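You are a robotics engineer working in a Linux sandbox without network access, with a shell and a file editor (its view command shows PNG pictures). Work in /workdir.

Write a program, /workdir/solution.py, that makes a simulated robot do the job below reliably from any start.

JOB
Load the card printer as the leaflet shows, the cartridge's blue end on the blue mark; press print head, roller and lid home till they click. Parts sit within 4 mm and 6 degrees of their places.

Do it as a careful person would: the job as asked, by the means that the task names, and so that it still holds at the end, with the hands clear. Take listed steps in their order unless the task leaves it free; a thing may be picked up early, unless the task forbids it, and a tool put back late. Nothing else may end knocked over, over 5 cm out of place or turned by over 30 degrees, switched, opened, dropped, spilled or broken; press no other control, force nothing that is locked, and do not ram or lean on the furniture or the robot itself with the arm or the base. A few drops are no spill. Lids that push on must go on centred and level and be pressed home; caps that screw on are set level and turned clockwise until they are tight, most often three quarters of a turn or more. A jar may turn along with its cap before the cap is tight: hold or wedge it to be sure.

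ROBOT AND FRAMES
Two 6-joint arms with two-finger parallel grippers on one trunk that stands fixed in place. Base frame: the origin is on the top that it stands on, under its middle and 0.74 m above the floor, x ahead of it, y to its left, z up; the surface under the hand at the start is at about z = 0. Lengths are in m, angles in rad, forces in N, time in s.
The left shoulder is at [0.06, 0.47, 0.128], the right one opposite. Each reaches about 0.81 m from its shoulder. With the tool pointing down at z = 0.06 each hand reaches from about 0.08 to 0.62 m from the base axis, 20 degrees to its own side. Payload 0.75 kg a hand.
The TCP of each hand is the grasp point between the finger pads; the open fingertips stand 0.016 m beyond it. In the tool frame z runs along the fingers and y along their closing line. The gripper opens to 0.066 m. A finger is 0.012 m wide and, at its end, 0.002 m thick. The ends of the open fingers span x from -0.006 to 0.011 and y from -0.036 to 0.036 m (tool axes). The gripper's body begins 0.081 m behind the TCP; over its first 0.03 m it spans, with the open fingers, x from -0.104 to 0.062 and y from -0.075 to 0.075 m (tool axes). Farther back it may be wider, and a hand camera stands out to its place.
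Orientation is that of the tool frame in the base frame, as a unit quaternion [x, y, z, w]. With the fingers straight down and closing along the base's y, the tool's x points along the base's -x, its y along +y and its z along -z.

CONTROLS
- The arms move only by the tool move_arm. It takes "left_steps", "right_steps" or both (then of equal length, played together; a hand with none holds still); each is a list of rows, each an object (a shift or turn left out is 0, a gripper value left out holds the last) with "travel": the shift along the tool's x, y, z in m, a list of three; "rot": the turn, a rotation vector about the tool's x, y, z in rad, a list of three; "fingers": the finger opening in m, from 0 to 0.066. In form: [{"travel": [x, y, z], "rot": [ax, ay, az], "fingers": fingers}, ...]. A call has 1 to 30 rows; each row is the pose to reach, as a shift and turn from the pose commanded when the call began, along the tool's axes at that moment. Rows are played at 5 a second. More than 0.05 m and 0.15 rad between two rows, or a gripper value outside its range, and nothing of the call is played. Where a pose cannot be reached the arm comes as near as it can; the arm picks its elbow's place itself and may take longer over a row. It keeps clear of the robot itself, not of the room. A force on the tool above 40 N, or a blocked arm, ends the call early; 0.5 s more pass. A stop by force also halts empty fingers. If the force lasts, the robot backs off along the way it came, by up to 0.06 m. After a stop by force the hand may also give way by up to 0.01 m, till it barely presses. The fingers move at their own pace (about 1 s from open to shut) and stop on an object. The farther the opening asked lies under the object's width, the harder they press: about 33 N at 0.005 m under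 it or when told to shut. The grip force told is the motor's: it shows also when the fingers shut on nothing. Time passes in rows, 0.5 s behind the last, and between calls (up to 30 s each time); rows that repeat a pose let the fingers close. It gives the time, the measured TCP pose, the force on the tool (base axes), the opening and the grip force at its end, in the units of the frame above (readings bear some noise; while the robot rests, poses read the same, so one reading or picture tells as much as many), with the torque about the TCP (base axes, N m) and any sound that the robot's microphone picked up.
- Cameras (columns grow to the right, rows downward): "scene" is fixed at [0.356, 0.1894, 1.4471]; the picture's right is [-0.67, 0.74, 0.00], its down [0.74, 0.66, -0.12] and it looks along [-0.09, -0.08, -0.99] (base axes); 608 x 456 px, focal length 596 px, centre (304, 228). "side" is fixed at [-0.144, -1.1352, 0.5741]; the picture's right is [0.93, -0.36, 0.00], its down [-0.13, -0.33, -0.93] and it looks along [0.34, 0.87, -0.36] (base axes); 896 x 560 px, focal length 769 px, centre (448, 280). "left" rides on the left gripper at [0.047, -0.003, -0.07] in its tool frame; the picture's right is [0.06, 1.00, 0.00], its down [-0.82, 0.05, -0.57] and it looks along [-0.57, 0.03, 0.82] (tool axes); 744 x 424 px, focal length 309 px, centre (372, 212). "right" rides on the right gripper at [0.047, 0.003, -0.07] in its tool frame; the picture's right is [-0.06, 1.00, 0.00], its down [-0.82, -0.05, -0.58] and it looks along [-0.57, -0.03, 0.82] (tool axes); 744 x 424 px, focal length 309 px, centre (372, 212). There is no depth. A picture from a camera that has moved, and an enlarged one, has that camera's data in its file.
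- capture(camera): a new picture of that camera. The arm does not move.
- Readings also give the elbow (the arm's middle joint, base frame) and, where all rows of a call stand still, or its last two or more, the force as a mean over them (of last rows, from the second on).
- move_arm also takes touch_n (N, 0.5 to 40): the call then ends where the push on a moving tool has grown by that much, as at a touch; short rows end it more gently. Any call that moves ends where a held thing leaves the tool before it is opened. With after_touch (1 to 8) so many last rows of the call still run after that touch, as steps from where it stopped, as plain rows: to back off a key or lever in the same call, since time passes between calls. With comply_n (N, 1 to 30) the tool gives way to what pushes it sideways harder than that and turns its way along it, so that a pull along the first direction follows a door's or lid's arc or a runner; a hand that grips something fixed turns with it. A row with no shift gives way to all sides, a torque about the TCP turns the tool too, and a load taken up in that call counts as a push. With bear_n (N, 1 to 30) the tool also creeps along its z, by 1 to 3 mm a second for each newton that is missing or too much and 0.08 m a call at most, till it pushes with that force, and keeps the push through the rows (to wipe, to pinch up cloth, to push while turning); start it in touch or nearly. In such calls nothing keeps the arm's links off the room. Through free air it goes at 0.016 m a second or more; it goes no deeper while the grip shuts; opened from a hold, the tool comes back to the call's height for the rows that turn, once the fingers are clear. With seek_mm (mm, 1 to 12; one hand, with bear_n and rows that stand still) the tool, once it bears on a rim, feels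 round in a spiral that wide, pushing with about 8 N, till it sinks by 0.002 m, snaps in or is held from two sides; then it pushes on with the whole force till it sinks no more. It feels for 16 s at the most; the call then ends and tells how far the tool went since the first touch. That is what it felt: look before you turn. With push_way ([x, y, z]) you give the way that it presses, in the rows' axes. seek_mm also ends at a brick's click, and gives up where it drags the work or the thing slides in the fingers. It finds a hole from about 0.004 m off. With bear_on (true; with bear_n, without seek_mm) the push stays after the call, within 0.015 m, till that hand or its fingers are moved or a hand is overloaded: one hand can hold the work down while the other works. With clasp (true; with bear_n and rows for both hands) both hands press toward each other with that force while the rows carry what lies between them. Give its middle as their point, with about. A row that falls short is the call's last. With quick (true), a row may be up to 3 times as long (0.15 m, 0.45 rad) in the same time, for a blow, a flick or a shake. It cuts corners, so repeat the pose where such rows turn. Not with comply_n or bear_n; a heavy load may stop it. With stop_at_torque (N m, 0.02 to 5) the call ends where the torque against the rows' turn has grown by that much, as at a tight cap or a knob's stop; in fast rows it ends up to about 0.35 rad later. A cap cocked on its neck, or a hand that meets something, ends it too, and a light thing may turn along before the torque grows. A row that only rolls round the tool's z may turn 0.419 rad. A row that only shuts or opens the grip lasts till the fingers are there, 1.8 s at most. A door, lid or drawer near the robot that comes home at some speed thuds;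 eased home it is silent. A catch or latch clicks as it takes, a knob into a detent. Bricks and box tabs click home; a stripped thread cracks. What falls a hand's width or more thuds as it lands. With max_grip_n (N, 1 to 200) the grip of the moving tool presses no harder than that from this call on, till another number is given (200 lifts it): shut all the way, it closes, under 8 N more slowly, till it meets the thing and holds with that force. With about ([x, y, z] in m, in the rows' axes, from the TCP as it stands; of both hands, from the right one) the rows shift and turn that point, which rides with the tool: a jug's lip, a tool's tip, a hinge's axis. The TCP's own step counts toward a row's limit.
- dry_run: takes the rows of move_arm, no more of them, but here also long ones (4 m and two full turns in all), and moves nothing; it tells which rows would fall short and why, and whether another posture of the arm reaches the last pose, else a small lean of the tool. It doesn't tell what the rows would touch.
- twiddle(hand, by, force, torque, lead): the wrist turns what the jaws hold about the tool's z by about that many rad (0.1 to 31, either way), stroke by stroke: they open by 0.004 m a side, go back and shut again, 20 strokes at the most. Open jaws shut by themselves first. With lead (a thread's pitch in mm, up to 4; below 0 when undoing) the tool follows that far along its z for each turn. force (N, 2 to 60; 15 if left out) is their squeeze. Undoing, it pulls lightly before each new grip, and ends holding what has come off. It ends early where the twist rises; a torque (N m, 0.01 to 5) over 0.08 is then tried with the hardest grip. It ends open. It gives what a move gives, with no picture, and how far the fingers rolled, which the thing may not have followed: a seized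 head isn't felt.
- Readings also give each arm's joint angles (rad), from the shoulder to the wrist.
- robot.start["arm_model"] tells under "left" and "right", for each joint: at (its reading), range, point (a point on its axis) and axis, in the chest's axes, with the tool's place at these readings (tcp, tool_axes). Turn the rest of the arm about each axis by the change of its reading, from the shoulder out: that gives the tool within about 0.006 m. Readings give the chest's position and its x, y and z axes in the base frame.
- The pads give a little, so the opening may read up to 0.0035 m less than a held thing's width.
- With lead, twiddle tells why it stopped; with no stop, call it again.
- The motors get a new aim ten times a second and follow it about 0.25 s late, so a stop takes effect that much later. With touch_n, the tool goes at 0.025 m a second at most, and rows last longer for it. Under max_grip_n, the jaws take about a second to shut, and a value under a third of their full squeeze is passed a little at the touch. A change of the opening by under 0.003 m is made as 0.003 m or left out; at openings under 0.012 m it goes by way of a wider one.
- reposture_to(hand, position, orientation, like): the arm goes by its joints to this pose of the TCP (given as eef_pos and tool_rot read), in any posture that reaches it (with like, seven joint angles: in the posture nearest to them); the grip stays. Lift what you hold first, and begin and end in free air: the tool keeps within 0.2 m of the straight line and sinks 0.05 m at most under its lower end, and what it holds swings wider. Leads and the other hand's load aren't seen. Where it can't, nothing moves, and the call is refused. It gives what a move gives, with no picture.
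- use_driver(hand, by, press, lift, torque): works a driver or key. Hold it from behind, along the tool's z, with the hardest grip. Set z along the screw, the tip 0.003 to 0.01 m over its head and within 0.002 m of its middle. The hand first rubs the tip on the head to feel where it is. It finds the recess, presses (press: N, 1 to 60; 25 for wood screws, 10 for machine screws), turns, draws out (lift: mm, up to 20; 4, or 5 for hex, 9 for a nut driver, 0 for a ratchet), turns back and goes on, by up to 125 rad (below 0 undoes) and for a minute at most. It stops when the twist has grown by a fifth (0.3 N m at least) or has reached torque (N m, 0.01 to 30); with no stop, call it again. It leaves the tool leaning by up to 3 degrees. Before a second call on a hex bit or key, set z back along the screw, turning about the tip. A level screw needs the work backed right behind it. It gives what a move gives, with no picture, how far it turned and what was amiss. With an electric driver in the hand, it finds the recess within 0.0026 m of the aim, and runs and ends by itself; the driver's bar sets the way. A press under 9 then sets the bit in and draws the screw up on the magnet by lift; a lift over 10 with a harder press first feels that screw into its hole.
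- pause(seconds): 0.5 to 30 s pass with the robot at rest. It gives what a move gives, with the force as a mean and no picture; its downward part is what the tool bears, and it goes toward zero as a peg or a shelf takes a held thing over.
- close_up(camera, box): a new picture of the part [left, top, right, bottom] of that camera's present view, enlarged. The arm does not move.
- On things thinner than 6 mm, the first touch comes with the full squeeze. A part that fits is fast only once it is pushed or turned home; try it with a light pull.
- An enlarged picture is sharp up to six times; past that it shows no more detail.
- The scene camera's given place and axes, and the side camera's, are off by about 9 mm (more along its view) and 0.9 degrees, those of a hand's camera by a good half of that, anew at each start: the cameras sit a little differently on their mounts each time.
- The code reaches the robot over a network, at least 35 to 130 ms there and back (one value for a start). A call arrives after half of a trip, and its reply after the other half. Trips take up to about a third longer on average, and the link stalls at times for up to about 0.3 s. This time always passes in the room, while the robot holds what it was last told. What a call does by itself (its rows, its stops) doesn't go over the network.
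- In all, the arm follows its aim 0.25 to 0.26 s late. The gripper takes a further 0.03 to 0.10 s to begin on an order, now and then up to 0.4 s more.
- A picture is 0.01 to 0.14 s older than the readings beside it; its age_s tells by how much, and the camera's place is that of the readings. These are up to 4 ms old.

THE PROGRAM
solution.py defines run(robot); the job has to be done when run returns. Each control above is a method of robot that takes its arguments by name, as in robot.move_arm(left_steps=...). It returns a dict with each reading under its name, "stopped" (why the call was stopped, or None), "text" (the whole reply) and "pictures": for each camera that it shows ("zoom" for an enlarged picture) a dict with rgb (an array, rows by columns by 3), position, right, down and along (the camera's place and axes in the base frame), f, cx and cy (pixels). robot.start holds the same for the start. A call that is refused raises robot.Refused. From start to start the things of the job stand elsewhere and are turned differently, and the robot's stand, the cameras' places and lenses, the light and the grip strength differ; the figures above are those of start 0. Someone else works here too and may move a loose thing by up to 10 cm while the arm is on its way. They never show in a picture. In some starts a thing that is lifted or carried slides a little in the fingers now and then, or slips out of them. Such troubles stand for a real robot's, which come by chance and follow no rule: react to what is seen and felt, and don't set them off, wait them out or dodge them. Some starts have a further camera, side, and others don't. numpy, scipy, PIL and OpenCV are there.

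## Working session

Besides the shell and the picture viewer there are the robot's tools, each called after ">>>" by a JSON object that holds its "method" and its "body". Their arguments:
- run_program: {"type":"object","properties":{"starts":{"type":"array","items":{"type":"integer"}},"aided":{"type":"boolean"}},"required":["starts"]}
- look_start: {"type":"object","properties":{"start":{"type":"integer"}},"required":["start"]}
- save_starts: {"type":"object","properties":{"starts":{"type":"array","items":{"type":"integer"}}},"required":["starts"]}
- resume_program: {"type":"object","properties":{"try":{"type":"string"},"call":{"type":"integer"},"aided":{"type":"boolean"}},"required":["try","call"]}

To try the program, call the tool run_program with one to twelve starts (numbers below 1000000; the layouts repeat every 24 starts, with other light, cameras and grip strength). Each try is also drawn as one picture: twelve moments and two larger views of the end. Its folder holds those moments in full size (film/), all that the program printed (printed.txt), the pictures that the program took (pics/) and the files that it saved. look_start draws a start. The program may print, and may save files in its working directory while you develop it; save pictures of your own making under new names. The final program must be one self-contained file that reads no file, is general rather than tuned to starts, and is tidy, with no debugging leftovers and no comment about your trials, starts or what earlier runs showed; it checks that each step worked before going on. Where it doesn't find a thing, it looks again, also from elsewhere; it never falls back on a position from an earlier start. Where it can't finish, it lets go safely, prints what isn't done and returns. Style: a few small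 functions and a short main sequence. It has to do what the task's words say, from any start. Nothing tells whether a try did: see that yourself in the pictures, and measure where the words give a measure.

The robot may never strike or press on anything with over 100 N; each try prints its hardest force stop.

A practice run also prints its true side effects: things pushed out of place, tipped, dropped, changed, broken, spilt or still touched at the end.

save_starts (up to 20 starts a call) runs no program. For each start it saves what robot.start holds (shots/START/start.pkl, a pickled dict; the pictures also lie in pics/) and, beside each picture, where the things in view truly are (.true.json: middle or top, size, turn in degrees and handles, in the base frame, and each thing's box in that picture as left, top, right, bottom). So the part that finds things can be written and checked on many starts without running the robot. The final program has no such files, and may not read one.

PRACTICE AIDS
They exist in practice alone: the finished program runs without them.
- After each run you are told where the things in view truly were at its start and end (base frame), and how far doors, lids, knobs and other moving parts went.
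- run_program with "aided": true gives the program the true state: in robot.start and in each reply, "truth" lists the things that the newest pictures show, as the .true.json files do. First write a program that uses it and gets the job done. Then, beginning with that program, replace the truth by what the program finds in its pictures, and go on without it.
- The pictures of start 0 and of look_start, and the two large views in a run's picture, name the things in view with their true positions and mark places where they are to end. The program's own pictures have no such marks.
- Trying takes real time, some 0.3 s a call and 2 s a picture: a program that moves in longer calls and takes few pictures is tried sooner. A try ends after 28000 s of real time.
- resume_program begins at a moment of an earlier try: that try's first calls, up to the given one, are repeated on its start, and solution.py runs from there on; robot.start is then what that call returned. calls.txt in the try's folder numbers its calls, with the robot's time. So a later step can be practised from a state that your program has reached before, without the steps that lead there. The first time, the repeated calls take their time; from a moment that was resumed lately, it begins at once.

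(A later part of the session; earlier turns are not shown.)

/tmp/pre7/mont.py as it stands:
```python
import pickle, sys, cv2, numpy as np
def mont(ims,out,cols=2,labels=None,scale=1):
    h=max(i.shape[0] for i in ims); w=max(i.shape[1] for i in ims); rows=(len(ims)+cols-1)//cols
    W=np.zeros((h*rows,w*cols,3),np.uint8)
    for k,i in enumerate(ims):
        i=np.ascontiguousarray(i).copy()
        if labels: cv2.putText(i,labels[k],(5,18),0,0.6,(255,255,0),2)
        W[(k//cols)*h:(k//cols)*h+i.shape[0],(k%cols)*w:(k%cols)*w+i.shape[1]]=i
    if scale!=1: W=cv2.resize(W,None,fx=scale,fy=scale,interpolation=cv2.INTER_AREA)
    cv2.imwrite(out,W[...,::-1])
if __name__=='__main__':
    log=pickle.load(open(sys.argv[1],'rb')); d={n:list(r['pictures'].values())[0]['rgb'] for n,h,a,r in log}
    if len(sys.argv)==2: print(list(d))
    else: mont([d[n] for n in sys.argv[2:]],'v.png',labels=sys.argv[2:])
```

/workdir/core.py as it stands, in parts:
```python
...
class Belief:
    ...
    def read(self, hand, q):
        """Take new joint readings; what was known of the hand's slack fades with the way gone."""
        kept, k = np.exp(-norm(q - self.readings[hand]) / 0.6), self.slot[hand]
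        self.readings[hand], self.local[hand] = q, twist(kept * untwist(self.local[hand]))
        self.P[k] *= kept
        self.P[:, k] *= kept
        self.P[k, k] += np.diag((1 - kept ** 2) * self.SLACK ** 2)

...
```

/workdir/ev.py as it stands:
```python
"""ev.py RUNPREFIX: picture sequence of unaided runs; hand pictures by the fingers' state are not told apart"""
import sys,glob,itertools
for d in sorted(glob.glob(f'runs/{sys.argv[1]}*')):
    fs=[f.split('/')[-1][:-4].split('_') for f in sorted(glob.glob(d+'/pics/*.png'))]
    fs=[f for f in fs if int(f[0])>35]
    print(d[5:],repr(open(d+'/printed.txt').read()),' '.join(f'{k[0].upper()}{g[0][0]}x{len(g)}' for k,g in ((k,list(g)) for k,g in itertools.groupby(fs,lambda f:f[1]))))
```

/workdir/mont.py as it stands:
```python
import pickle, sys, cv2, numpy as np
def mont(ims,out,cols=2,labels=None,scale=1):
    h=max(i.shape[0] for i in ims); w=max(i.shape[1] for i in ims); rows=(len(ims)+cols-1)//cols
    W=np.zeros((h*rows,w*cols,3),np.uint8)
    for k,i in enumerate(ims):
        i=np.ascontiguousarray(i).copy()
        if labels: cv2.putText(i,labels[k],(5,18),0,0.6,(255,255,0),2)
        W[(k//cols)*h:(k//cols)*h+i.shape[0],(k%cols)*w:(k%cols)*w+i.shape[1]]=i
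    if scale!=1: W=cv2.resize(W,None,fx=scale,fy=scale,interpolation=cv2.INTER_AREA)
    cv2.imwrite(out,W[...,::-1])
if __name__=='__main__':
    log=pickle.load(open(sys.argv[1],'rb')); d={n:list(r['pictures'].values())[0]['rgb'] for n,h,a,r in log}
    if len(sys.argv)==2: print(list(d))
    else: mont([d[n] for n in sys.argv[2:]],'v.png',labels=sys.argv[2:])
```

>>> {"method": "run_program", "body": {"starts": [117847,119248,144129,330696,918962,384627,26796], "aided": false}}

```text
start 117847: the program ran to its end; ended at 974 s after 433 calls; force stops 0; side effects: none; picture: runs/053_start117847/film.png
truly, at the start (base frame, m): ribbon cartridge middle [0.338, 0.322, 0.031], turned -126.0 degrees; card hopper middle [0.179, -0.153, 0.028], turned 123.0 degrees; blank card pack middle [0.517, 0.387, 0.015], turned -23.0 degrees; card weight middle [0.107, 0.169, 0.017], turned 167.0 degrees; print head middle [0.269, 0.514, 0.012], turned -159.0 degrees; cleaning roller middle [0.155, 0.336, 0.01], turned -171.0 degrees; printer lid middle [0.417, -0.329, 0.028], turned 8.0 degrees; card printer middle [0.355, 0.035, 0.053], turned -90.0 degrees; card printer leaflet middle [0.569, 0.05, 0.133], turned -97.0 degrees
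truly, at the end (base frame, m): ribbon cartridge middle [0.356, 0.119, 0.091], turned -90.0 degrees; card hopper middle [0.355, -0.075, 0.088], turned -90.0 degrees; blank card pack middle [0.354, -0.075, 0.079], turned 90.0 degrees; card weight middle [0.354, -0.075, 0.111], turned 90.0 degrees; print head middle [0.355, 0.12, 0.075], turned -90.0 degrees; cleaning roller middle [0.355, 0.032, 0.082], turned 90.0 degrees; printer lid middle [0.355, 0.1, 0.126], turned -90.0 degrees

start 119248: the program ran to its end; ended at 1045 s after 413 calls; force stops 0; side effects: none; picture: runs/053_start119248/film.png
truly, at the start (base frame, m): ribbon cartridge middle [0.458, 0.186, 0.031], turned -178.0 degrees; card hopper middle [0.161, -0.089, 0.028], turned -54.0 degrees; blank card pack middle [0.188, 0.364, 0.015], turned -177.0 degrees; card weight middle [0.38, 0.312, 0.017], turned -61.0 degrees; print head middle [0.152, 0.065, 0.012], turned 79.0 degrees; cleaning roller middle [0.259, 0.23, 0.01], turned -83.0 degrees; printer lid middle [0.462, -0.405, 0.028], turned 36.0 degrees; card printer middle [0.355, -0.065, 0.053], turned -90.0 degrees; card printer leaflet middle [0.634, -0.06, 0.133], turned -90.0 degrees
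truly, at the end (base frame, m): ribbon cartridge middle [0.355, 0.02, 0.091], turned -90.0 degrees; card hopper middle [0.355, -0.176, 0.088], turned 90.0 degrees; blank card pack middle [0.354, -0.177, 0.079], turned -90.0 degrees; card weight middle [0.355, -0.177, 0.111], turned -90.0 degrees; print head middle [0.355, 0.02, 0.075], turned 90.0 degrees; cleaning roller middle [0.355, -0.068, 0.082], turned 90.0 degrees; printer lid middle [0.355, 0.0, 0.126], turned -90.0 degrees

start 144129: the program ran to its end; ended at 1057 s after 421 calls; force stops 0; side effects: none; picture: runs/053_start144129/film.png
truly, at the start (base frame, m): ribbon cartridge middle [0.404, 0.28, 0.031], turned -17.0 degrees; card hopper middle [0.185, -0.198, 0.028], turned 76.0 degrees; blank card pack middle [0.139, 0.201, 0.015], turned 75.0 degrees; card weight middle [0.402, 0.414, 0.017], turned -37.0 degrees; print head middle [0.238, 0.116, 0.012], turned -160.0 degrees; cleaning roller middle [0.147, 0.319, 0.01], turned 113.0 degrees; printer lid middle [0.428, -0.375, 0.028], turned -36.0 degrees; card printer middle [0.355, -0.015, 0.053], turned -90.0 degrees; card printer leaflet middle [0.606, 0.015, 0.133], turned -90.0 degrees
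truly, at the end (base frame, m): ribbon cartridge middle [0.355, 0.07, 0.091], turned -90.0 degrees; card hopper middle [0.355, -0.125, 0.088], turned -90.0 degrees; blank card pack middle [0.355, -0.124, 0.079], turned 90.0 degrees; card weight middle [0.354, -0.125, 0.111], turned 90.0 degrees; print head middle [0.355, 0.07, 0.075], turned -90.0 degrees; cleaning roller middle [0.355, -0.018, 0.082], turned 90.0 degrees; printer lid middle [0.355, 0.05, 0.126], turned 90.0 degrees

start 330696: the program ran to its end; ended at 1019 s after 445 calls; force stops 0; side effects: none; picture: runs/053_start330696/film.png
truly, at the start (base frame, m): ribbon cartridge middle [0.349, 0.266, 0.031], turned -5.0 degrees; card hopper middle [0.162, -0.159, 0.028], turned 96.0 degrees; blank card pack middle [0.255, 0.377, 0.015], turned -41.0 degrees; card weight middle [0.118, 0.225, 0.017], turned 6.0 degrees; print head middle [0.413, 0.098, 0.012], turned -174.0 degrees; cleaning roller middle [0.559, 0.336, 0.01], turned 46.0 degrees; printer lid middle [0.328, -0.341, 0.028], turned -93.0 degrees; card printer middle [0.305, -0.015, 0.053], turned -90.0 degrees; card printer leaflet middle [0.564, 0.01, 0.133], turned -86.0 degrees
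truly, at the end (base frame, m): ribbon cartridge middle [0.305, 0.07, 0.091], turned -90.0 degrees; card hopper middle [0.305, -0.126, 0.088], turned -90.0 degrees; blank card pack middle [0.305, -0.126, 0.079], turned 90.0 degrees; card weight middle [0.304, -0.126, 0.111], turned -90.0 degrees; print head middle [0.305, 0.07, 0.075], turned -90.0 degrees; cleaning roller middle [0.305, -0.018, 0.082], turned 90.0 degrees; printer lid middle [0.305, 0.05, 0.126], turned 90.0 degrees

start 918962: the program ran to its end; ended at 979 s after 406 calls; force stops 0; side effects: none; picture: runs/053_start918962/film.png
truly, at the start (base frame, m): ribbon cartridge middle [0.417, 0.221, 0.031], turned 7.0 degrees; card hopper middle [0.112, -0.141, 0.028], turned -85.0 degrees; blank card pack middle [0.358, 0.446, 0.015], turned -148.0 degrees; card weight middle [0.615, 0.306, 0.017], turned -121.0 degrees; print head middle [0.31, 0.283, 0.012], turned -173.0 degrees; cleaning roller middle [0.222, 0.247, 0.01], turned 93.0 degrees; printer lid middle [0.402, -0.4, 0.028], turned 98.0 degrees; card printer middle [0.355, -0.015, 0.053], turned -90.0 degrees; card printer leaflet middle [0.612, -0.014, 0.133], turned -92.0 degrees
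truly, at the end (base frame, m): ribbon cartridge middle [0.354, 0.07, 0.091], turned -90.0 degrees; card hopper middle [0.356, -0.125, 0.088], turned 90.0 degrees; blank card pack middle [0.356, -0.125, 0.079], turned 89.0 degrees; card weight middle [0.357, -0.125, 0.111], turned 90.0 degrees; print head middle [0.355, 0.07, 0.075], turned -90.0 degrees; cleaning roller middle [0.355, -0.018, 0.082], turned 90.0 degrees; printer lid middle [0.355, 0.05, 0.126], turned -90.0 degrees

start 384627: the program ran to its end; ended at 1044 s after 471 calls; force stops 0; side effects: none; picture: runs/053_start384627/film.png
truly, at the start (base frame, m): ribbon cartridge middle [0.561, 0.34, 0.031], turned 77.0 degrees; card hopper middle [0.116, -0.07, 0.028], turned 145.0 degrees; blank card pack middle [0.386, 0.304, 0.015], turned -64.0 degrees; card weight middle [0.487, 0.113, 0.017], turned 101.0 degrees; print head middle [0.168, 0.316, 0.012], turned -140.0 degrees; cleaning roller middle [0.599, 0.456, 0.01], turned 99.0 degrees; printer lid middle [0.444, -0.347, 0.028], turned 96.0 degrees; card printer middle [0.355, 0.035, 0.053], turned -90.0 degrees; card printer leaflet middle [0.634, 0.04, 0.133], turned -90.0 degrees
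truly, at the end (base frame, m): ribbon cartridge middle [0.355, 0.12, 0.091], turned -90.0 degrees; card hopper middle [0.356, -0.077, 0.088], turned 90.0 degrees; blank card pack middle [0.356, -0.078, 0.079], turned 90.0 degrees; card weight middle [0.355, -0.076, 0.111], turned 90.0 degrees; print head middle [0.355, 0.12, 0.075], turned -90.0 degrees; cleaning roller middle [0.355, 0.032, 0.082], turned 90.0 degrees; printer lid middle [0.355, 0.1, 0.126], turned 90.0 degrees

start 26796: the program ran to its end; ended at 907 s after 386 calls; force stops 0; side effects: none; picture: runs/053_start26796/film.png
truly, at the start (base frame, m): ribbon cartridge middle [0.329, 0.296, 0.031], turned 166.0 degrees; card hopper middle [0.178, -0.229, 0.028], turned 36.0 degrees; blank card pack middle [0.152, 0.044, 0.015], turned 149.0 degrees; card weight middle [0.568, 0.328, 0.017], turned -153.0 degrees; print head middle [0.47, 0.191, 0.012], turned -10.0 degrees; cleaning roller middle [0.244, 0.496, 0.01], turned 148.0 degrees; printer lid middle [0.362, -0.442, 0.028], turned -31.0 degrees; card printer middle [0.355, -0.015, 0.053], turned -90.0 degrees; card printer leaflet middle [0.613, -0.037, 0.133], turned -87.0 degrees
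truly, at the end (base frame, m): ribbon cartridge middle [0.355, 0.07, 0.091], turned -90.0 degrees; card hopper middle [0.356, -0.126, 0.088], turned -90.0 degrees; blank card pack middle [0.356, -0.126, 0.079], turned -91.0 degrees; card weight middle [0.356, -0.125, 0.111], turned -90.0 degrees; printer lid middle [0.355, 0.05, 0.126], turned -90.0 degrees
```

```bash
cd /workdir; python3 ev.py 053; cat > ev2.py <<'EOF'
"""ev2.py PREFIX..: for each mid-run scene search, the two hand pictures before it and the zoom; calls in between"""
import sys,glob,cv2
from mont import mont
ims=[];labs=[]
for p in sys.argv[1:]:
  for d in sorted(glob.glob(f'runs/{p}*')):
    fs=[f for f in sorted(glob.glob(d+'/pics/*.png')) if '/000_' not in f]
    calls=[l.split() for l in open(d+'/calls.txt')]; caps=[i for i,c in enumerate(calls) if c[-1]!='move_arm']
    for i,f in enumerate(fs):
        if 'scene' in f and int(f.split('/')[-1][:3])>45:
            print(d[5:],f.split('/')[-1],[round(float(calls[k][1])-float(calls[k-1][1]),1) for k in range(caps[i-1]+1,caps[i])])
            for g in fs[i-2],fs[i-1],fs[i+1]:
                im=(255*(cv2.imread(g)[...,::-1]/255.)**.7).astype('uint8'); ims.append(cv2.resize(im,None,fx=424/len(im),fy=424/len(im))); labs.append(d.split('start')[1]+' '+g.split('/')[-1][:-4])
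mont(ims,'v.png',6,labs,.42)
EOF
python3 ev2.py 052 053
```

```text
053_start117847 '' S038x2 L042x16 S117x1 Z118x1 L122x43 R282x24 L377x7 R407x24
053_start119248 '' R036x1 S039x2 L044x47 R248x20 L321x6 R345x2 L354x1 R359x11 L395x6 R421x12
053_start144129 '' R036x1 S039x2 L044x46 R243x20 L322x6 R346x4 S364x1 Z365x1 R368x12 L410x6 R435x11
053_start26796 '' S038x2 L042x2 S059x1 Z060x2 L068x42 R238x33 L358x1 S361x1 Z362x1 L365x6 R393x11
053_start330696 '' R038x1 S041x2 L046x6 S078x1 Z079x1 L082x52 R304x18 L374x7 R403x11 L438x6 R463x11
053_start384627 '' S037x2 L041x1 S044x1 Z045x2 L049x58 R291x6 L320x9 R355x9 L386x7 R418x12 L457x6 R483x10 L519x1
053_start918962 '' S036x2 L041x42 R245x22 L330x6 R356x11 L392x6 R420x11
052_start408639 270_scene.png [2.2, 1.6, 1.2, 2.0, 2.2, 2.0, 1.6, 6.7, 0.8]
052_start408639 295_scene.png [2.4, 1.5, 1.2, 2.4, 2.2, 1.8, 1.8, 4.1]
052_start696875 419_scene.png [2.2, 1.5, 1.1, 2.0, 2.2, 2.4, 1.8, 7.8, 4.2]
052_start962372 399_scene.png [2.5, 1.5, 7.2, 2.1]
052_start962372 425_scene.png [2.3, 1.6, 1.1, 2.0, 2.0, 1.2, 2.1, 1.4, 1.6, 7.2, 2.0]
053_start117847 117_scene.png [5.8, 2.2, 1.6, 1.8, 3.4]
053_start144129 364_scene.png [8.4, 2.2, 2.3, 1.7, 7.3, 2.0]
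053_start26796 059_scene.png [2.2, 2.2, 1.6, 1.2, 2.3, 2.2, 1.8, 1.8, 6.3]
053_start26796 361_scene.png [21.2, 2.2]
053_start330696 078_scene.png [10.6]
```

View /workdir/v.png

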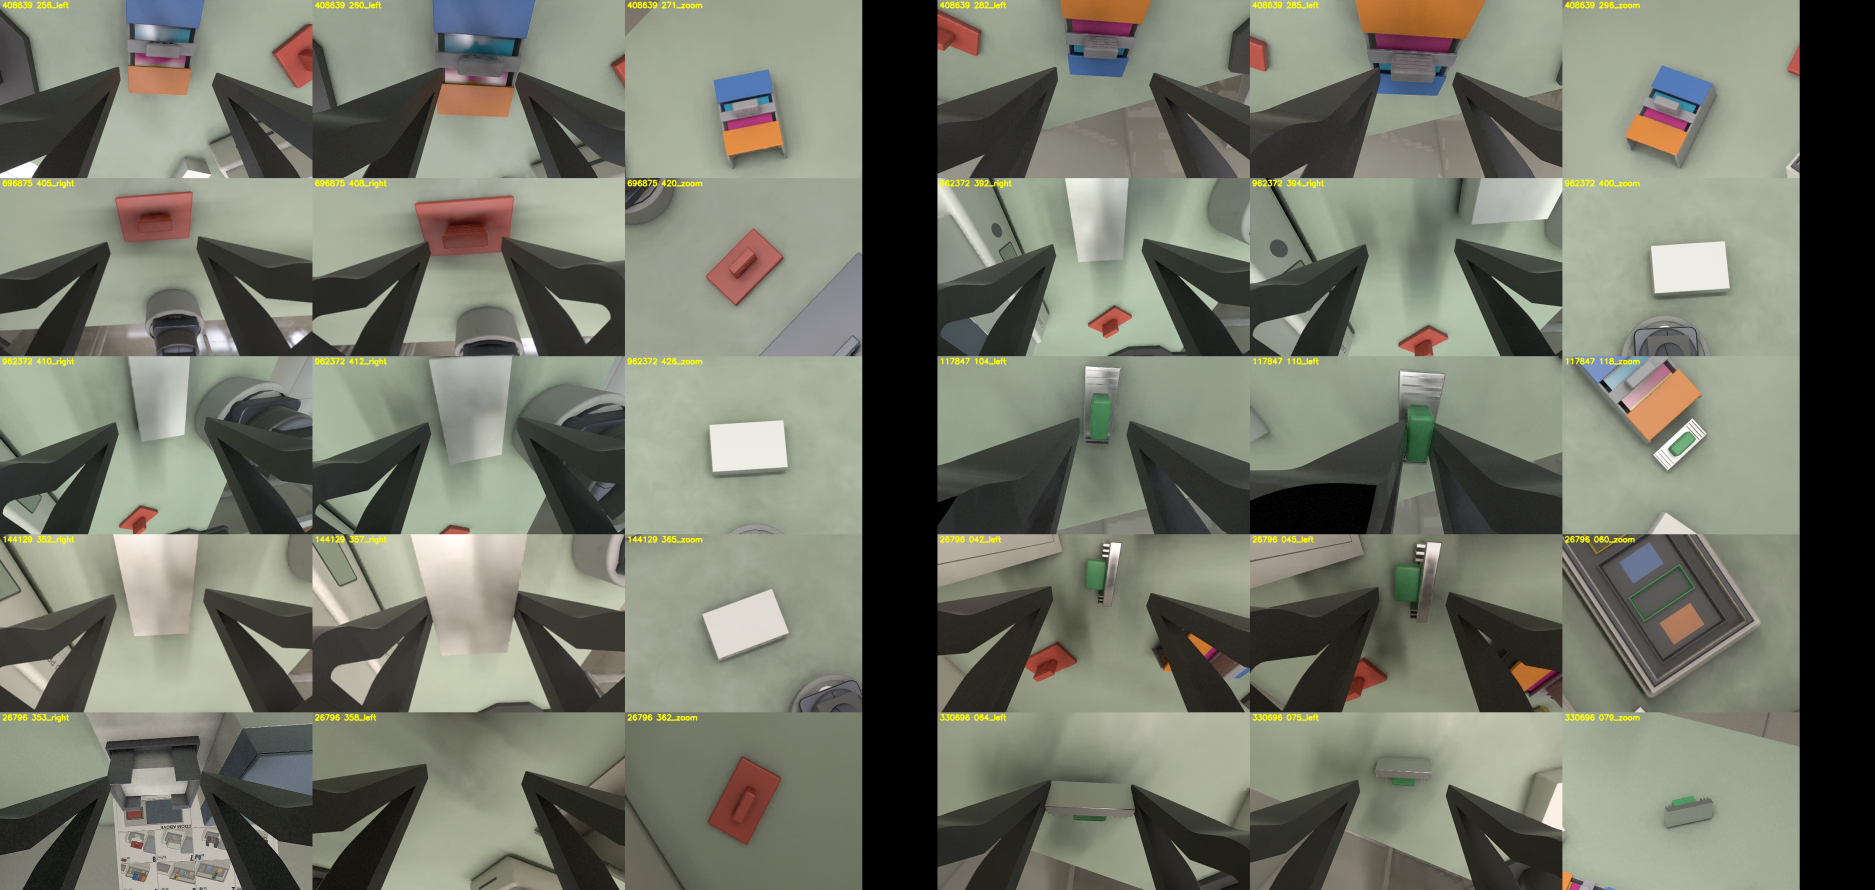

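View /workdir/runs/053_start26796/film.png

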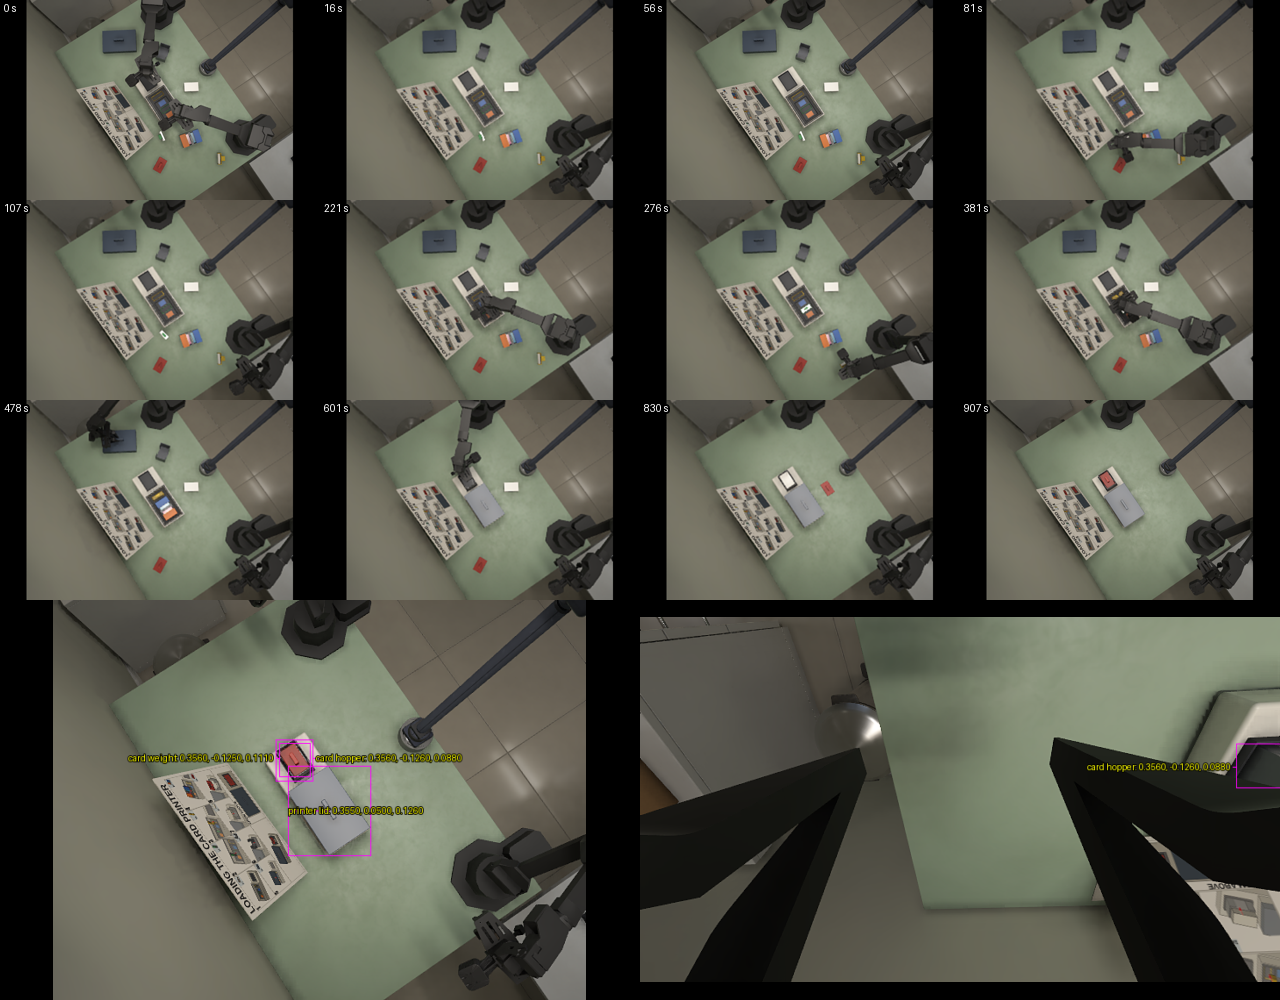

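```bash
cd /workdir && cmp core.py solution.py && echo same && wc -l solution.py && python3 -c "import ast;ast.parse(open('solution.py').read());print('ok')" && grep -n -i -E "open\(|truth|pickle|imwrite|np\.save|debug|trial" solution.py; ls; ls -d */ | head -50
```

```text
same
1891 solution.py
ok
__pycache__
a.txt
b.txt
ba0.pkl
ba0.py
batches.txt
build.py
cal.py
cal2.py
cal_o.py
cal_p.py
calp.pkl
cand_a.py
cand_b.py
cand_c.py
cand_d.py
cf1.py
cf2.py
cf3.py
col.py
core.py
d1.pkl
d1.py
d2.py
d3.py
d4.py
d5.py
d6.py
dev.py
e1.py
ed.py
ev.py
ev2.py
f1.py
fallback_pre7.py
g1.py
h1.py
h10.py
h2.pkl
h2.py
h3.py
h4.py
h5.pkl
h5.py
h6.py
h7.py
h8.pkl
h8.py
h9.py
hs1.py
hs2.py
hs3.py
hs4.py
hs5.py
id1.py
id2.py
id3.py
id4.py
id5.py
id6.py
inject.json
k0.py
k1.py
k2.py
kc1.pkl
kc1.py
kc2.py
kc3.py
kc4.py
kin.py
lf.py
lib0.py
lst.py
m0.png
m1.png
m1.py
mc1.py
mc2.py
mc3.py
mc4.py
mc_0.pkl
mc_1.pkl
mk1.py
mont.py
mp.py
ov.py
p1.py
p2.py
p3.py
p4.py
p5.py
p6.py
p7.py
pics
plot.py
probe_dry.py
probe_post.py
res.py
rp1.py
rp2.py
rp3.py
rp4.py
runs
sh.sh
shots
sm.sh
solution.py
src
src_ok1
src_ok2
src_ok3
src_ok4
src_ok5
src_ok6
src_old1
src_pre6
src_pre7
st1.py
start0
stub.py
t1.pkl
t1.py
t10.py
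t11.py
t12.py
t13.py
t14.py
t15.py
t16.py
t17.py
t18.py
t19.py
t2.py
t3.py
t4.py
t5.py
t6.py
t7.py
t8.py
t8c.py
t9.py
tr.sh
v.png
v1.png
v2.png
vis.py
w1.py
w2.py
w3.py
wo.py
wrap.py
__pycache__/
pics/
runs/
shots/
src/
src_ok1/
src_ok2/
src_ok3/
src_ok4/
src_ok5/
src_ok6/
src_old1/
src_pre6/
src_pre7/
start0/
```

```bash
cd /workdir && ls runs | tail -8; for d in runs/052* runs/053*; do echo "== $d"; ls $d | head -12; done | head -60
```

```text
053_start117847
053_start119248
053_start144129
053_start26796
053_start330696
053_start384627
053_start918962
rp
== runs/052_start17470
calls.txt
film
film.png
pics
printed.txt
solution.py
== runs/052_start408639
calls.txt
film
film.png
pics
printed.txt
solution.py
== runs/052_start468469
calls.txt
film
film.png
pics
printed.txt
solution.py
== runs/052_start519811
calls.txt
film
film.png
pics
printed.txt
solution.py
== runs/052_start609802
calls.txt
film
film.png
pics
printed.txt
solution.py
== runs/052_start696875
calls.txt
film
film.png
pics
printed.txt
solution.py
== runs/052_start962372
calls.txt
film
film.png
pics
printed.txt
solution.py
== runs/053_start117847
calls.txt
film
film.png
pics
printed.txt
solution.py
== runs/053_start119248
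calls.txt
film
film.png
```

```bash
cd /workdir && tail -130 solution.py
```

```text
    def askew(self):
        """Whether the part has tipped. All the way down, its holder hides much of it and the tilt is less sure."""
        return norm(self.off()[3:5]) > (3.5 if self.off()[2] > 2 * MM else 6) * DEG

    def sinks_to(self, height):
        """Lower the part, feeling round where it catches. If it tips, the next try aims away from its high side."""
        for radius in (0, 2 * MM, 3.5 * MM):
            T = self.tool(height - MM)
            if radius:
                self.arm.follow([self.belief.posture(self.arm.hand, S @ T) for S in circle(radius) + [EYE]], free=False)
            else:
                self.arm.line(T, 3 * MM, free=False)
            if self.arm.clicked:
                return True
            self.check()
            if self.askew():
                self.aside = shift(*1.5 * MM * unit(np.cross(self.off()[3:], [0, 0, 1]))) @ self.aside
                return False
            if self.off()[2] < height + 3 * MM:
                return True
        return False

    def press(self):
        """Push down harder and harder till it clicks, or the robot stops the push."""
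        with contextlib.suppress(Trouble):
            for force in (8, 14, 20, 25, 30, 35, 40):
                if not self.arm.clicked:
                    T = self.tool(self.off()[2] - MM)
                    self.arm.follow([self.belief.posture(self.arm.hand, T)] * 3, force, free=False)
        return self.arm.clicked

    def goes_in(self, seat, last_try):
        self.line_up(seat.depth + 4 * MM)
        if seat.clicks:
            self.sinks_to(0)
            past_rim = last_try or self.off()[2] < seat.depth - 1.5 * MM
            return self.arm.clicked or past_rim and not self.askew() and self.press()
        return self.sinks_to(max(0, seat.depth - 12 * MM)) and (seat.depth < 12 * MM or self.sinks_to(0))

    def insert(self):
        seat, self.arm.clicked = SEATS[self.name], False
        self.arrive(seat.depth + 0.012)
        for last_try in (False, False, True):
            if self.goes_in(seat, last_try):
                break
            self.arm.line(self.tool(seat.depth + 0.012))
            self.check()
        else:
            raise Trouble(f'the {self.name} does not go in')
        if seat.clicks:
            self.cell.clicked.add(self.name)
            self.let_go(self.goal, spreads(0.6, 0.6))
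            self.cell.look(self.arm.hand)
        else:
            self.let_go(self.goal, spreads(1.5, 2))
            confirm(self.cell, self.arm, self.name)


def recover(cell, arm):
    """Get the hand empty and clear, and its part back on the table if it is still held."""
    grasp, name = arm.grasp, arm.grasp.part
    arm.follow([arm.q] * 8, free=False)
    if cell.load_of(arm.hand) and arm.width > grasp.thickness / 2:
        arm.grasp = grasp._replace(thickness=arm.width + GIVE)
        arm.line(shift(z=LIFT) @ cell.belief.pose(arm.hand))
        return Carry(cell, arm, None, resting_place(cell, arm.hand, name, grasp.opening)).set_down()
    if cell.load_of(arm.hand):
        fallen(cell, name)
    cell.lose(name)
    arm.grip(max(grasp.opening, arm.width))
    if cell.belief.pose(arm.hand)[2, 3] < 0.2:
        arm.line(cell.belief.pose(arm.hand) @ BACK)
    arm.grasp = None


def load(cell, name):
    """Move a part, and move it again, till it is seen in its place."""
    failures = []
    for _ in range(25):
        try:
            for arm in cell.busy():
                recover(cell, arm)
            if seated(cell, name):
                return
            arm, move = reach_for(cell, name, failures)
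            if seated(cell, name):
                return
            pick_up(cell, arm, name, move)
            if move.last:
                Carry(cell, arm, SEATS[name].holder, seat_near(cell, name, move.goal)).insert()
            else:
                Carry(cell, arm, None, move.goal).set_down()
                failures.append((move.grasp, SLIP))
        except Trouble as trouble:
            failures += [(arm.grasp, trouble.blame) for arm in cell.busy()]
    raise Hopeless(f'the {name} does not go into its place')


def survey(cell):
    for hand in SIDE:
        cell.picture(hand)
    park(cell, *cell.arms.values())
    cell.look('scene', *SHAPES)
    look_around(cell, LOOKOUTS[:2], *SHAPES)
    find(cell, *SHAPES)
    park(cell, *cell.arms.values())
    cell.look('scene', *SHAPES)
    if not cell.lost and not cell.dropped:
        cell.note_clutter()


def withdraw(cell):
    """Put down what is still held, and take both hands away."""
    for _ in range(3):
        with contextlib.suppress(Trouble, Hopeless, cell.robot.Refused):
            for arm in cell.busy():
                recover(cell, arm)
            return park(cell, *cell.arms.values())


def run(robot):
    cell, to_load = Cell(robot), list(SEATS)
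    try:
        survey(cell)
        while to_load:
            load(cell, to_load[0])
            to_load.pop(0)
    except (Trouble, Hopeless, robot.Refused) as reason:
        print(f'Not loaded: {", ".join(to_load)} ({reason}).')
    withdraw(cell)
```

```bash
cd /workdir && for d in runs/052* runs/053*; do cmp -s $d/solution.py solution.py && s=same || s=DIFF; echo "$d $s printed=$(wc -c < $d/printed.txt) clicks=$(grep -c -i click $d/calls.txt) thuds=$(grep -c -i thud $d/calls.txt) calls=$(wc -l < $d/calls.txt)"; done; head -5 runs/053_start26796/calls.txt; cat runs/053_start26796/printed.txt
```

```text
runs/052_start17470 same printed=0 clicks=0 thuds=0 calls=383
runs/052_start408639 same printed=0 clicks=0 thuds=0 calls=460
runs/052_start468469 same printed=0 clicks=0 thuds=0 calls=429
runs/052_start519811 same printed=0 clicks=0 thuds=0 calls=527
runs/052_start609802 same printed=0 clicks=0 thuds=0 calls=512
runs/052_start696875 same printed=0 clicks=0 thuds=0 calls=417
runs/052_start962372 same printed=0 clicks=0 thuds=0 calls=507
runs/053_start117847 same printed=0 clicks=0 thuds=0 calls=433
runs/053_start119248 same printed=0 clicks=0 thuds=0 calls=413
runs/053_start144129 same printed=0 clicks=0 thuds=0 calls=421
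runs/053_start26796 same printed=0 clicks=0 thuds=0 calls=386
runs/053_start330696 same printed=0 clicks=0 thuds=0 calls=445
runs/053_start384627 same printed=0 clicks=0 thuds=0 calls=471
runs/053_start918962 same printed=0 clicks=0 thuds=0 calls=406
1 0.1 s capture
2 0.3 s capture
3 0.6 s capture
4 5.3 s move_arm
5 10.2 s move_arm
```

>>> {"method": "run_program", "body": {"starts": [948137,582277,587020,980958,715225,202507,926111]}}

```text
start 948137: the program ran to its end; ended at 1112 s after 450 calls; force stops 0; side effects: none; picture: runs/054_start948137/film.png
truly, at the start (base frame, m): ribbon cartridge middle [0.09, 0.196, 0.031], turned -61.0 degrees; card hopper middle [0.296, -0.251, 0.028], turned -18.0 degrees; blank card pack middle [0.411, 0.528, 0.015], turned 45.0 degrees; card weight middle [0.582, 0.37, 0.017], turned 170.0 degrees; print head middle [0.132, 0.044, 0.012], turned -28.0 degrees; cleaning roller middle [0.493, 0.095, 0.01], turned -172.0 degrees; printer lid middle [0.564, -0.304, 0.028], turned -36.0 degrees; card printer middle [0.355, 0.035, 0.053], turned -90.0 degrees; card printer leaflet middle [0.634, 0.04, 0.133], turned -90.0 degrees
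truly, at the end (base frame, m): ribbon cartridge middle [0.355, 0.12, 0.091], turned -90.0 degrees; card hopper middle [0.356, -0.076, 0.088], turned 90.0 degrees; blank card pack middle [0.356, -0.076, 0.079], turned 89.0 degrees; card weight middle [0.356, -0.074, 0.111], turned -90.0 degrees; print head middle [0.355, 0.12, 0.075], turned -90.0 degrees; cleaning roller middle [0.355, 0.032, 0.082], turned 90.0 degrees; printer lid middle [0.355, 0.1, 0.126], turned -90.0 degrees

start 582277: the program ran to its end; ended at 942 s after 420 calls; force stops 0; side effects: none; picture: runs/054_start582277/film.png
truly, at the start (base frame, m): ribbon cartridge middle [0.398, 0.322, 0.031], turned 139.0 degrees; card hopper middle [0.159, -0.2, 0.028], turned -43.0 degrees; blank card pack middle [0.03, 0.14, 0.015], turned -114.0 degrees; card weight middle [0.252, 0.456, 0.017], turned -97.0 degrees; print head middle [0.19, 0.02, 0.012], turned 171.0 degrees; cleaning roller middle [0.137, 0.15, 0.01], turned -12.0 degrees; printer lid middle [0.362, -0.375, 0.028], turned 109.0 degrees; card printer middle [0.305, -0.015, 0.053], turned -90.0 degrees; card printer leaflet middle [0.56, 0.006, 0.133], turned -85.0 degrees
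truly, at the end (base frame, m): ribbon cartridge middle [0.305, 0.069, 0.091], turned -90.0 degrees; card hopper middle [0.305, -0.127, 0.088], turned 90.0 degrees; blank card pack middle [0.306, -0.127, 0.079], turned -90.0 degrees; card weight middle [0.304, -0.127, 0.111], turned 90.0 degrees; print head middle [0.305, 0.07, 0.075], turned -90.0 degrees; cleaning roller middle [0.305, -0.018, 0.082], turned 90.0 degrees; printer lid middle [0.305, 0.05, 0.126], turned -90.0 degrees

start 587020: the program ran to its end; ended at 963 s after 386 calls; force stops 0; side effects: none; picture: runs/054_start587020/film.png
truly, at the start (base frame, m): ribbon cartridge middle [0.535, 0.224, 0.031], turned -109.0 degrees; card hopper middle [0.128, -0.118, 0.028], turned 34.0 degrees; blank card pack middle [0.377, 0.412, 0.015], turned -50.0 degrees; card weight middle [0.262, 0.215, 0.017], turned 5.0 degrees; print head middle [0.167, 0.144, 0.012], turned -135.0 degrees; cleaning roller middle [0.145, 0.018, 0.01], turned -49.0 degrees; printer lid middle [0.388, -0.465, 0.028], turned 109.0 degrees; card printer middle [0.305, -0.065, 0.053], turned -90.0 degrees; card printer leaflet middle [0.545, -0.087, 0.133], turned -89.0 degrees
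truly, at the end (base frame, m): ribbon cartridge middle [0.305, 0.019, 0.091], turned -90.0 degrees; card hopper middle [0.305, -0.175, 0.088], turned 90.0 degrees; blank card pack middle [0.305, -0.175, 0.079], turned -90.0 degrees; card weight middle [0.306, -0.175, 0.111], turned 90.0 degrees; print head middle [0.305, 0.02, 0.075], turned 90.0 degrees; cleaning roller middle [0.305, -0.068, 0.082], turned 90.0 degrees; printer lid middle [0.305, 0.0, 0.126], turned -90.0 degrees

start 980958: the program ran to its end; ended at 1545 s after 548 calls; force stops 3, the hardest at 47 N; side effects: none; picture: runs/054_start980958/film.png
truly, at the start (base frame, m): ribbon cartridge middle [0.406, 0.221, 0.031], turned -82.0 degrees; card hopper middle [0.16, -0.06, 0.028], turned -50.0 degrees; blank card pack middle [0.335, 0.377, 0.015], turned -159.0 degrees; card weight middle [0.267, 0.206, 0.017], turned -17.0 degrees; print head middle [0.137, 0.201, 0.012], turned -127.0 degrees; cleaning roller middle [0.177, 0.107, 0.01], turned -179.0 degrees; printer lid middle [0.33, -0.398, 0.028], turned -120.0 degrees; card printer middle [0.355, -0.065, 0.053], turned -90.0 degrees; card printer leaflet middle [0.569, -0.119, 0.133], turned -91.0 degrees
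truly, at the end (base frame, m): ribbon cartridge middle [0.354, 0.02, 0.091], turned -90.0 degrees; card hopper middle [0.356, -0.176, 0.088], turned 90.0 degrees; blank card pack middle [0.356, -0.176, 0.079], turned 90.0 degrees; card weight middle [0.356, -0.177, 0.111], turned 90.0 degrees; print head middle [0.355, 0.02, 0.075], turned 90.0 degrees; cleaning roller middle [0.355, -0.068, 0.082], turned 90.0 degrees; printer lid middle [0.355, 0.0, 0.126], turned 90.0 degrees

start 715225: the program ran to its end; ended at 883 s after 389 calls; force stops 0; side effects: none; picture: runs/054_start715225/film.png
truly, at the start (base frame, m): ribbon cartridge middle [0.411, 0.225, 0.031], turned -83.0 degrees; card hopper middle [0.188, -0.2, 0.028], turned 140.0 degrees; blank card pack middle [0.167, 0.267, 0.015], turned 108.0 degrees; card weight middle [0.323, 0.387, 0.017], turned 88.0 degrees; print head middle [0.171, 0.147, 0.012], turned 83.0 degrees; cleaning roller middle [0.184, -0.05, 0.01], turned -40.0 degrees; printer lid middle [0.487, -0.388, 0.028], turned 79.0 degrees; card printer middle [0.355, -0.065, 0.053], turned -90.0 degrees; card printer leaflet middle [0.605, -0.036, 0.133], turned -87.0 degrees
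truly, at the end (base frame, m): ribbon cartridge middle [0.355, 0.02, 0.091], turned -90.0 degrees; card hopper middle [0.355, -0.176, 0.088], turned -90.0 degrees; blank card pack middle [0.355, -0.176, 0.079], turned -90.0 degrees; card weight middle [0.354, -0.176, 0.111], turned 90.0 degrees; print head middle [0.355, 0.02, 0.075], turned 90.0 degrees; cleaning roller middle [0.355, -0.068, 0.082], turned -91.0 degrees; printer lid middle [0.355, 0.0, 0.126], turned -90.0 degrees

start 202507: the program ran to its end; ended at 1094 s after 476 calls; force stops 0; side effects: none; picture: runs/054_start202507/film.png
truly, at the start (base frame, m): ribbon cartridge middle [0.406, 0.334, 0.031], turned 56.0 degrees; card hopper middle [0.151, -0.106, 0.028], turned 150.0 degrees; blank card pack middle [0.264, 0.466, 0.015], turned 101.0 degrees; card weight middle [0.13, 0.044, 0.017], turned 68.0 degrees; print head middle [0.483, 0.189, 0.012], turned 43.0 degrees; cleaning roller middle [0.127, 0.309, 0.01], turned 127.0 degrees; printer lid middle [0.363, -0.332, 0.028], turned -166.0 degrees; card printer middle [0.355, 0.035, 0.053], turned -90.0 degrees; card printer leaflet middle [0.634, 0.04, 0.133], turned -90.0 degrees
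truly, at the end (base frame, m): ribbon cartridge middle [0.355, 0.12, 0.091], turned -90.0 degrees; card hopper middle [0.356, -0.075, 0.088], turned 90.0 degrees; blank card pack middle [0.356, -0.075, 0.079], turned 90.0 degrees; card weight middle [0.355, -0.074, 0.111], turned -90.0 degrees; print head middle [0.355, 0.12, 0.075], turned -90.0 degrees; cleaning roller middle [0.355, 0.032, 0.082], turned 90.0 degrees; printer lid middle [0.355, 0.1, 0.126], turned 90.0 degrees

start 926111: the program ran to its end; ended at 1196 s after 527 calls; force stops 0; side effects: none; picture: runs/054_start926111/film.png
truly, at the start (base frame, m): ribbon cartridge middle [0.014, 0.208, 0.031], turned -103.0 degrees; card hopper middle [0.104, -0.293, 0.028], turned 171.0 degrees; blank card pack middle [0.356, 0.189, 0.015], turned -6.0 degrees; card weight middle [0.208, 0.301, 0.017], turned 83.0 degrees; print head middle [0.379, -0.051, 0.012], turned 126.0 degrees; cleaning roller middle [0.233, 0.204, 0.01], turned 118.0 degrees; printer lid middle [0.474, -0.43, 0.028], turned 9.0 degrees; card printer middle [0.255, -0.065, 0.053], turned -90.0 degrees; card printer leaflet middle [0.534, -0.06, 0.133], turned -90.0 degrees
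truly, at the end (base frame, m): ribbon cartridge middle [0.256, 0.02, 0.091], turned -90.0 degrees; card hopper middle [0.255, -0.176, 0.088], turned 90.0 degrees; blank card pack middle [0.255, -0.175, 0.079], turned -90.0 degrees; card weight middle [0.255, -0.176, 0.111], turned 90.0 degrees; print head middle [0.255, 0.02, 0.075], turned 90.0 degrees; cleaning roller middle [0.255, -0.068, 0.082], turned -90.0 degrees; printer lid middle [0.255, 0.0, 0.126], turned 90.0 degrees
```

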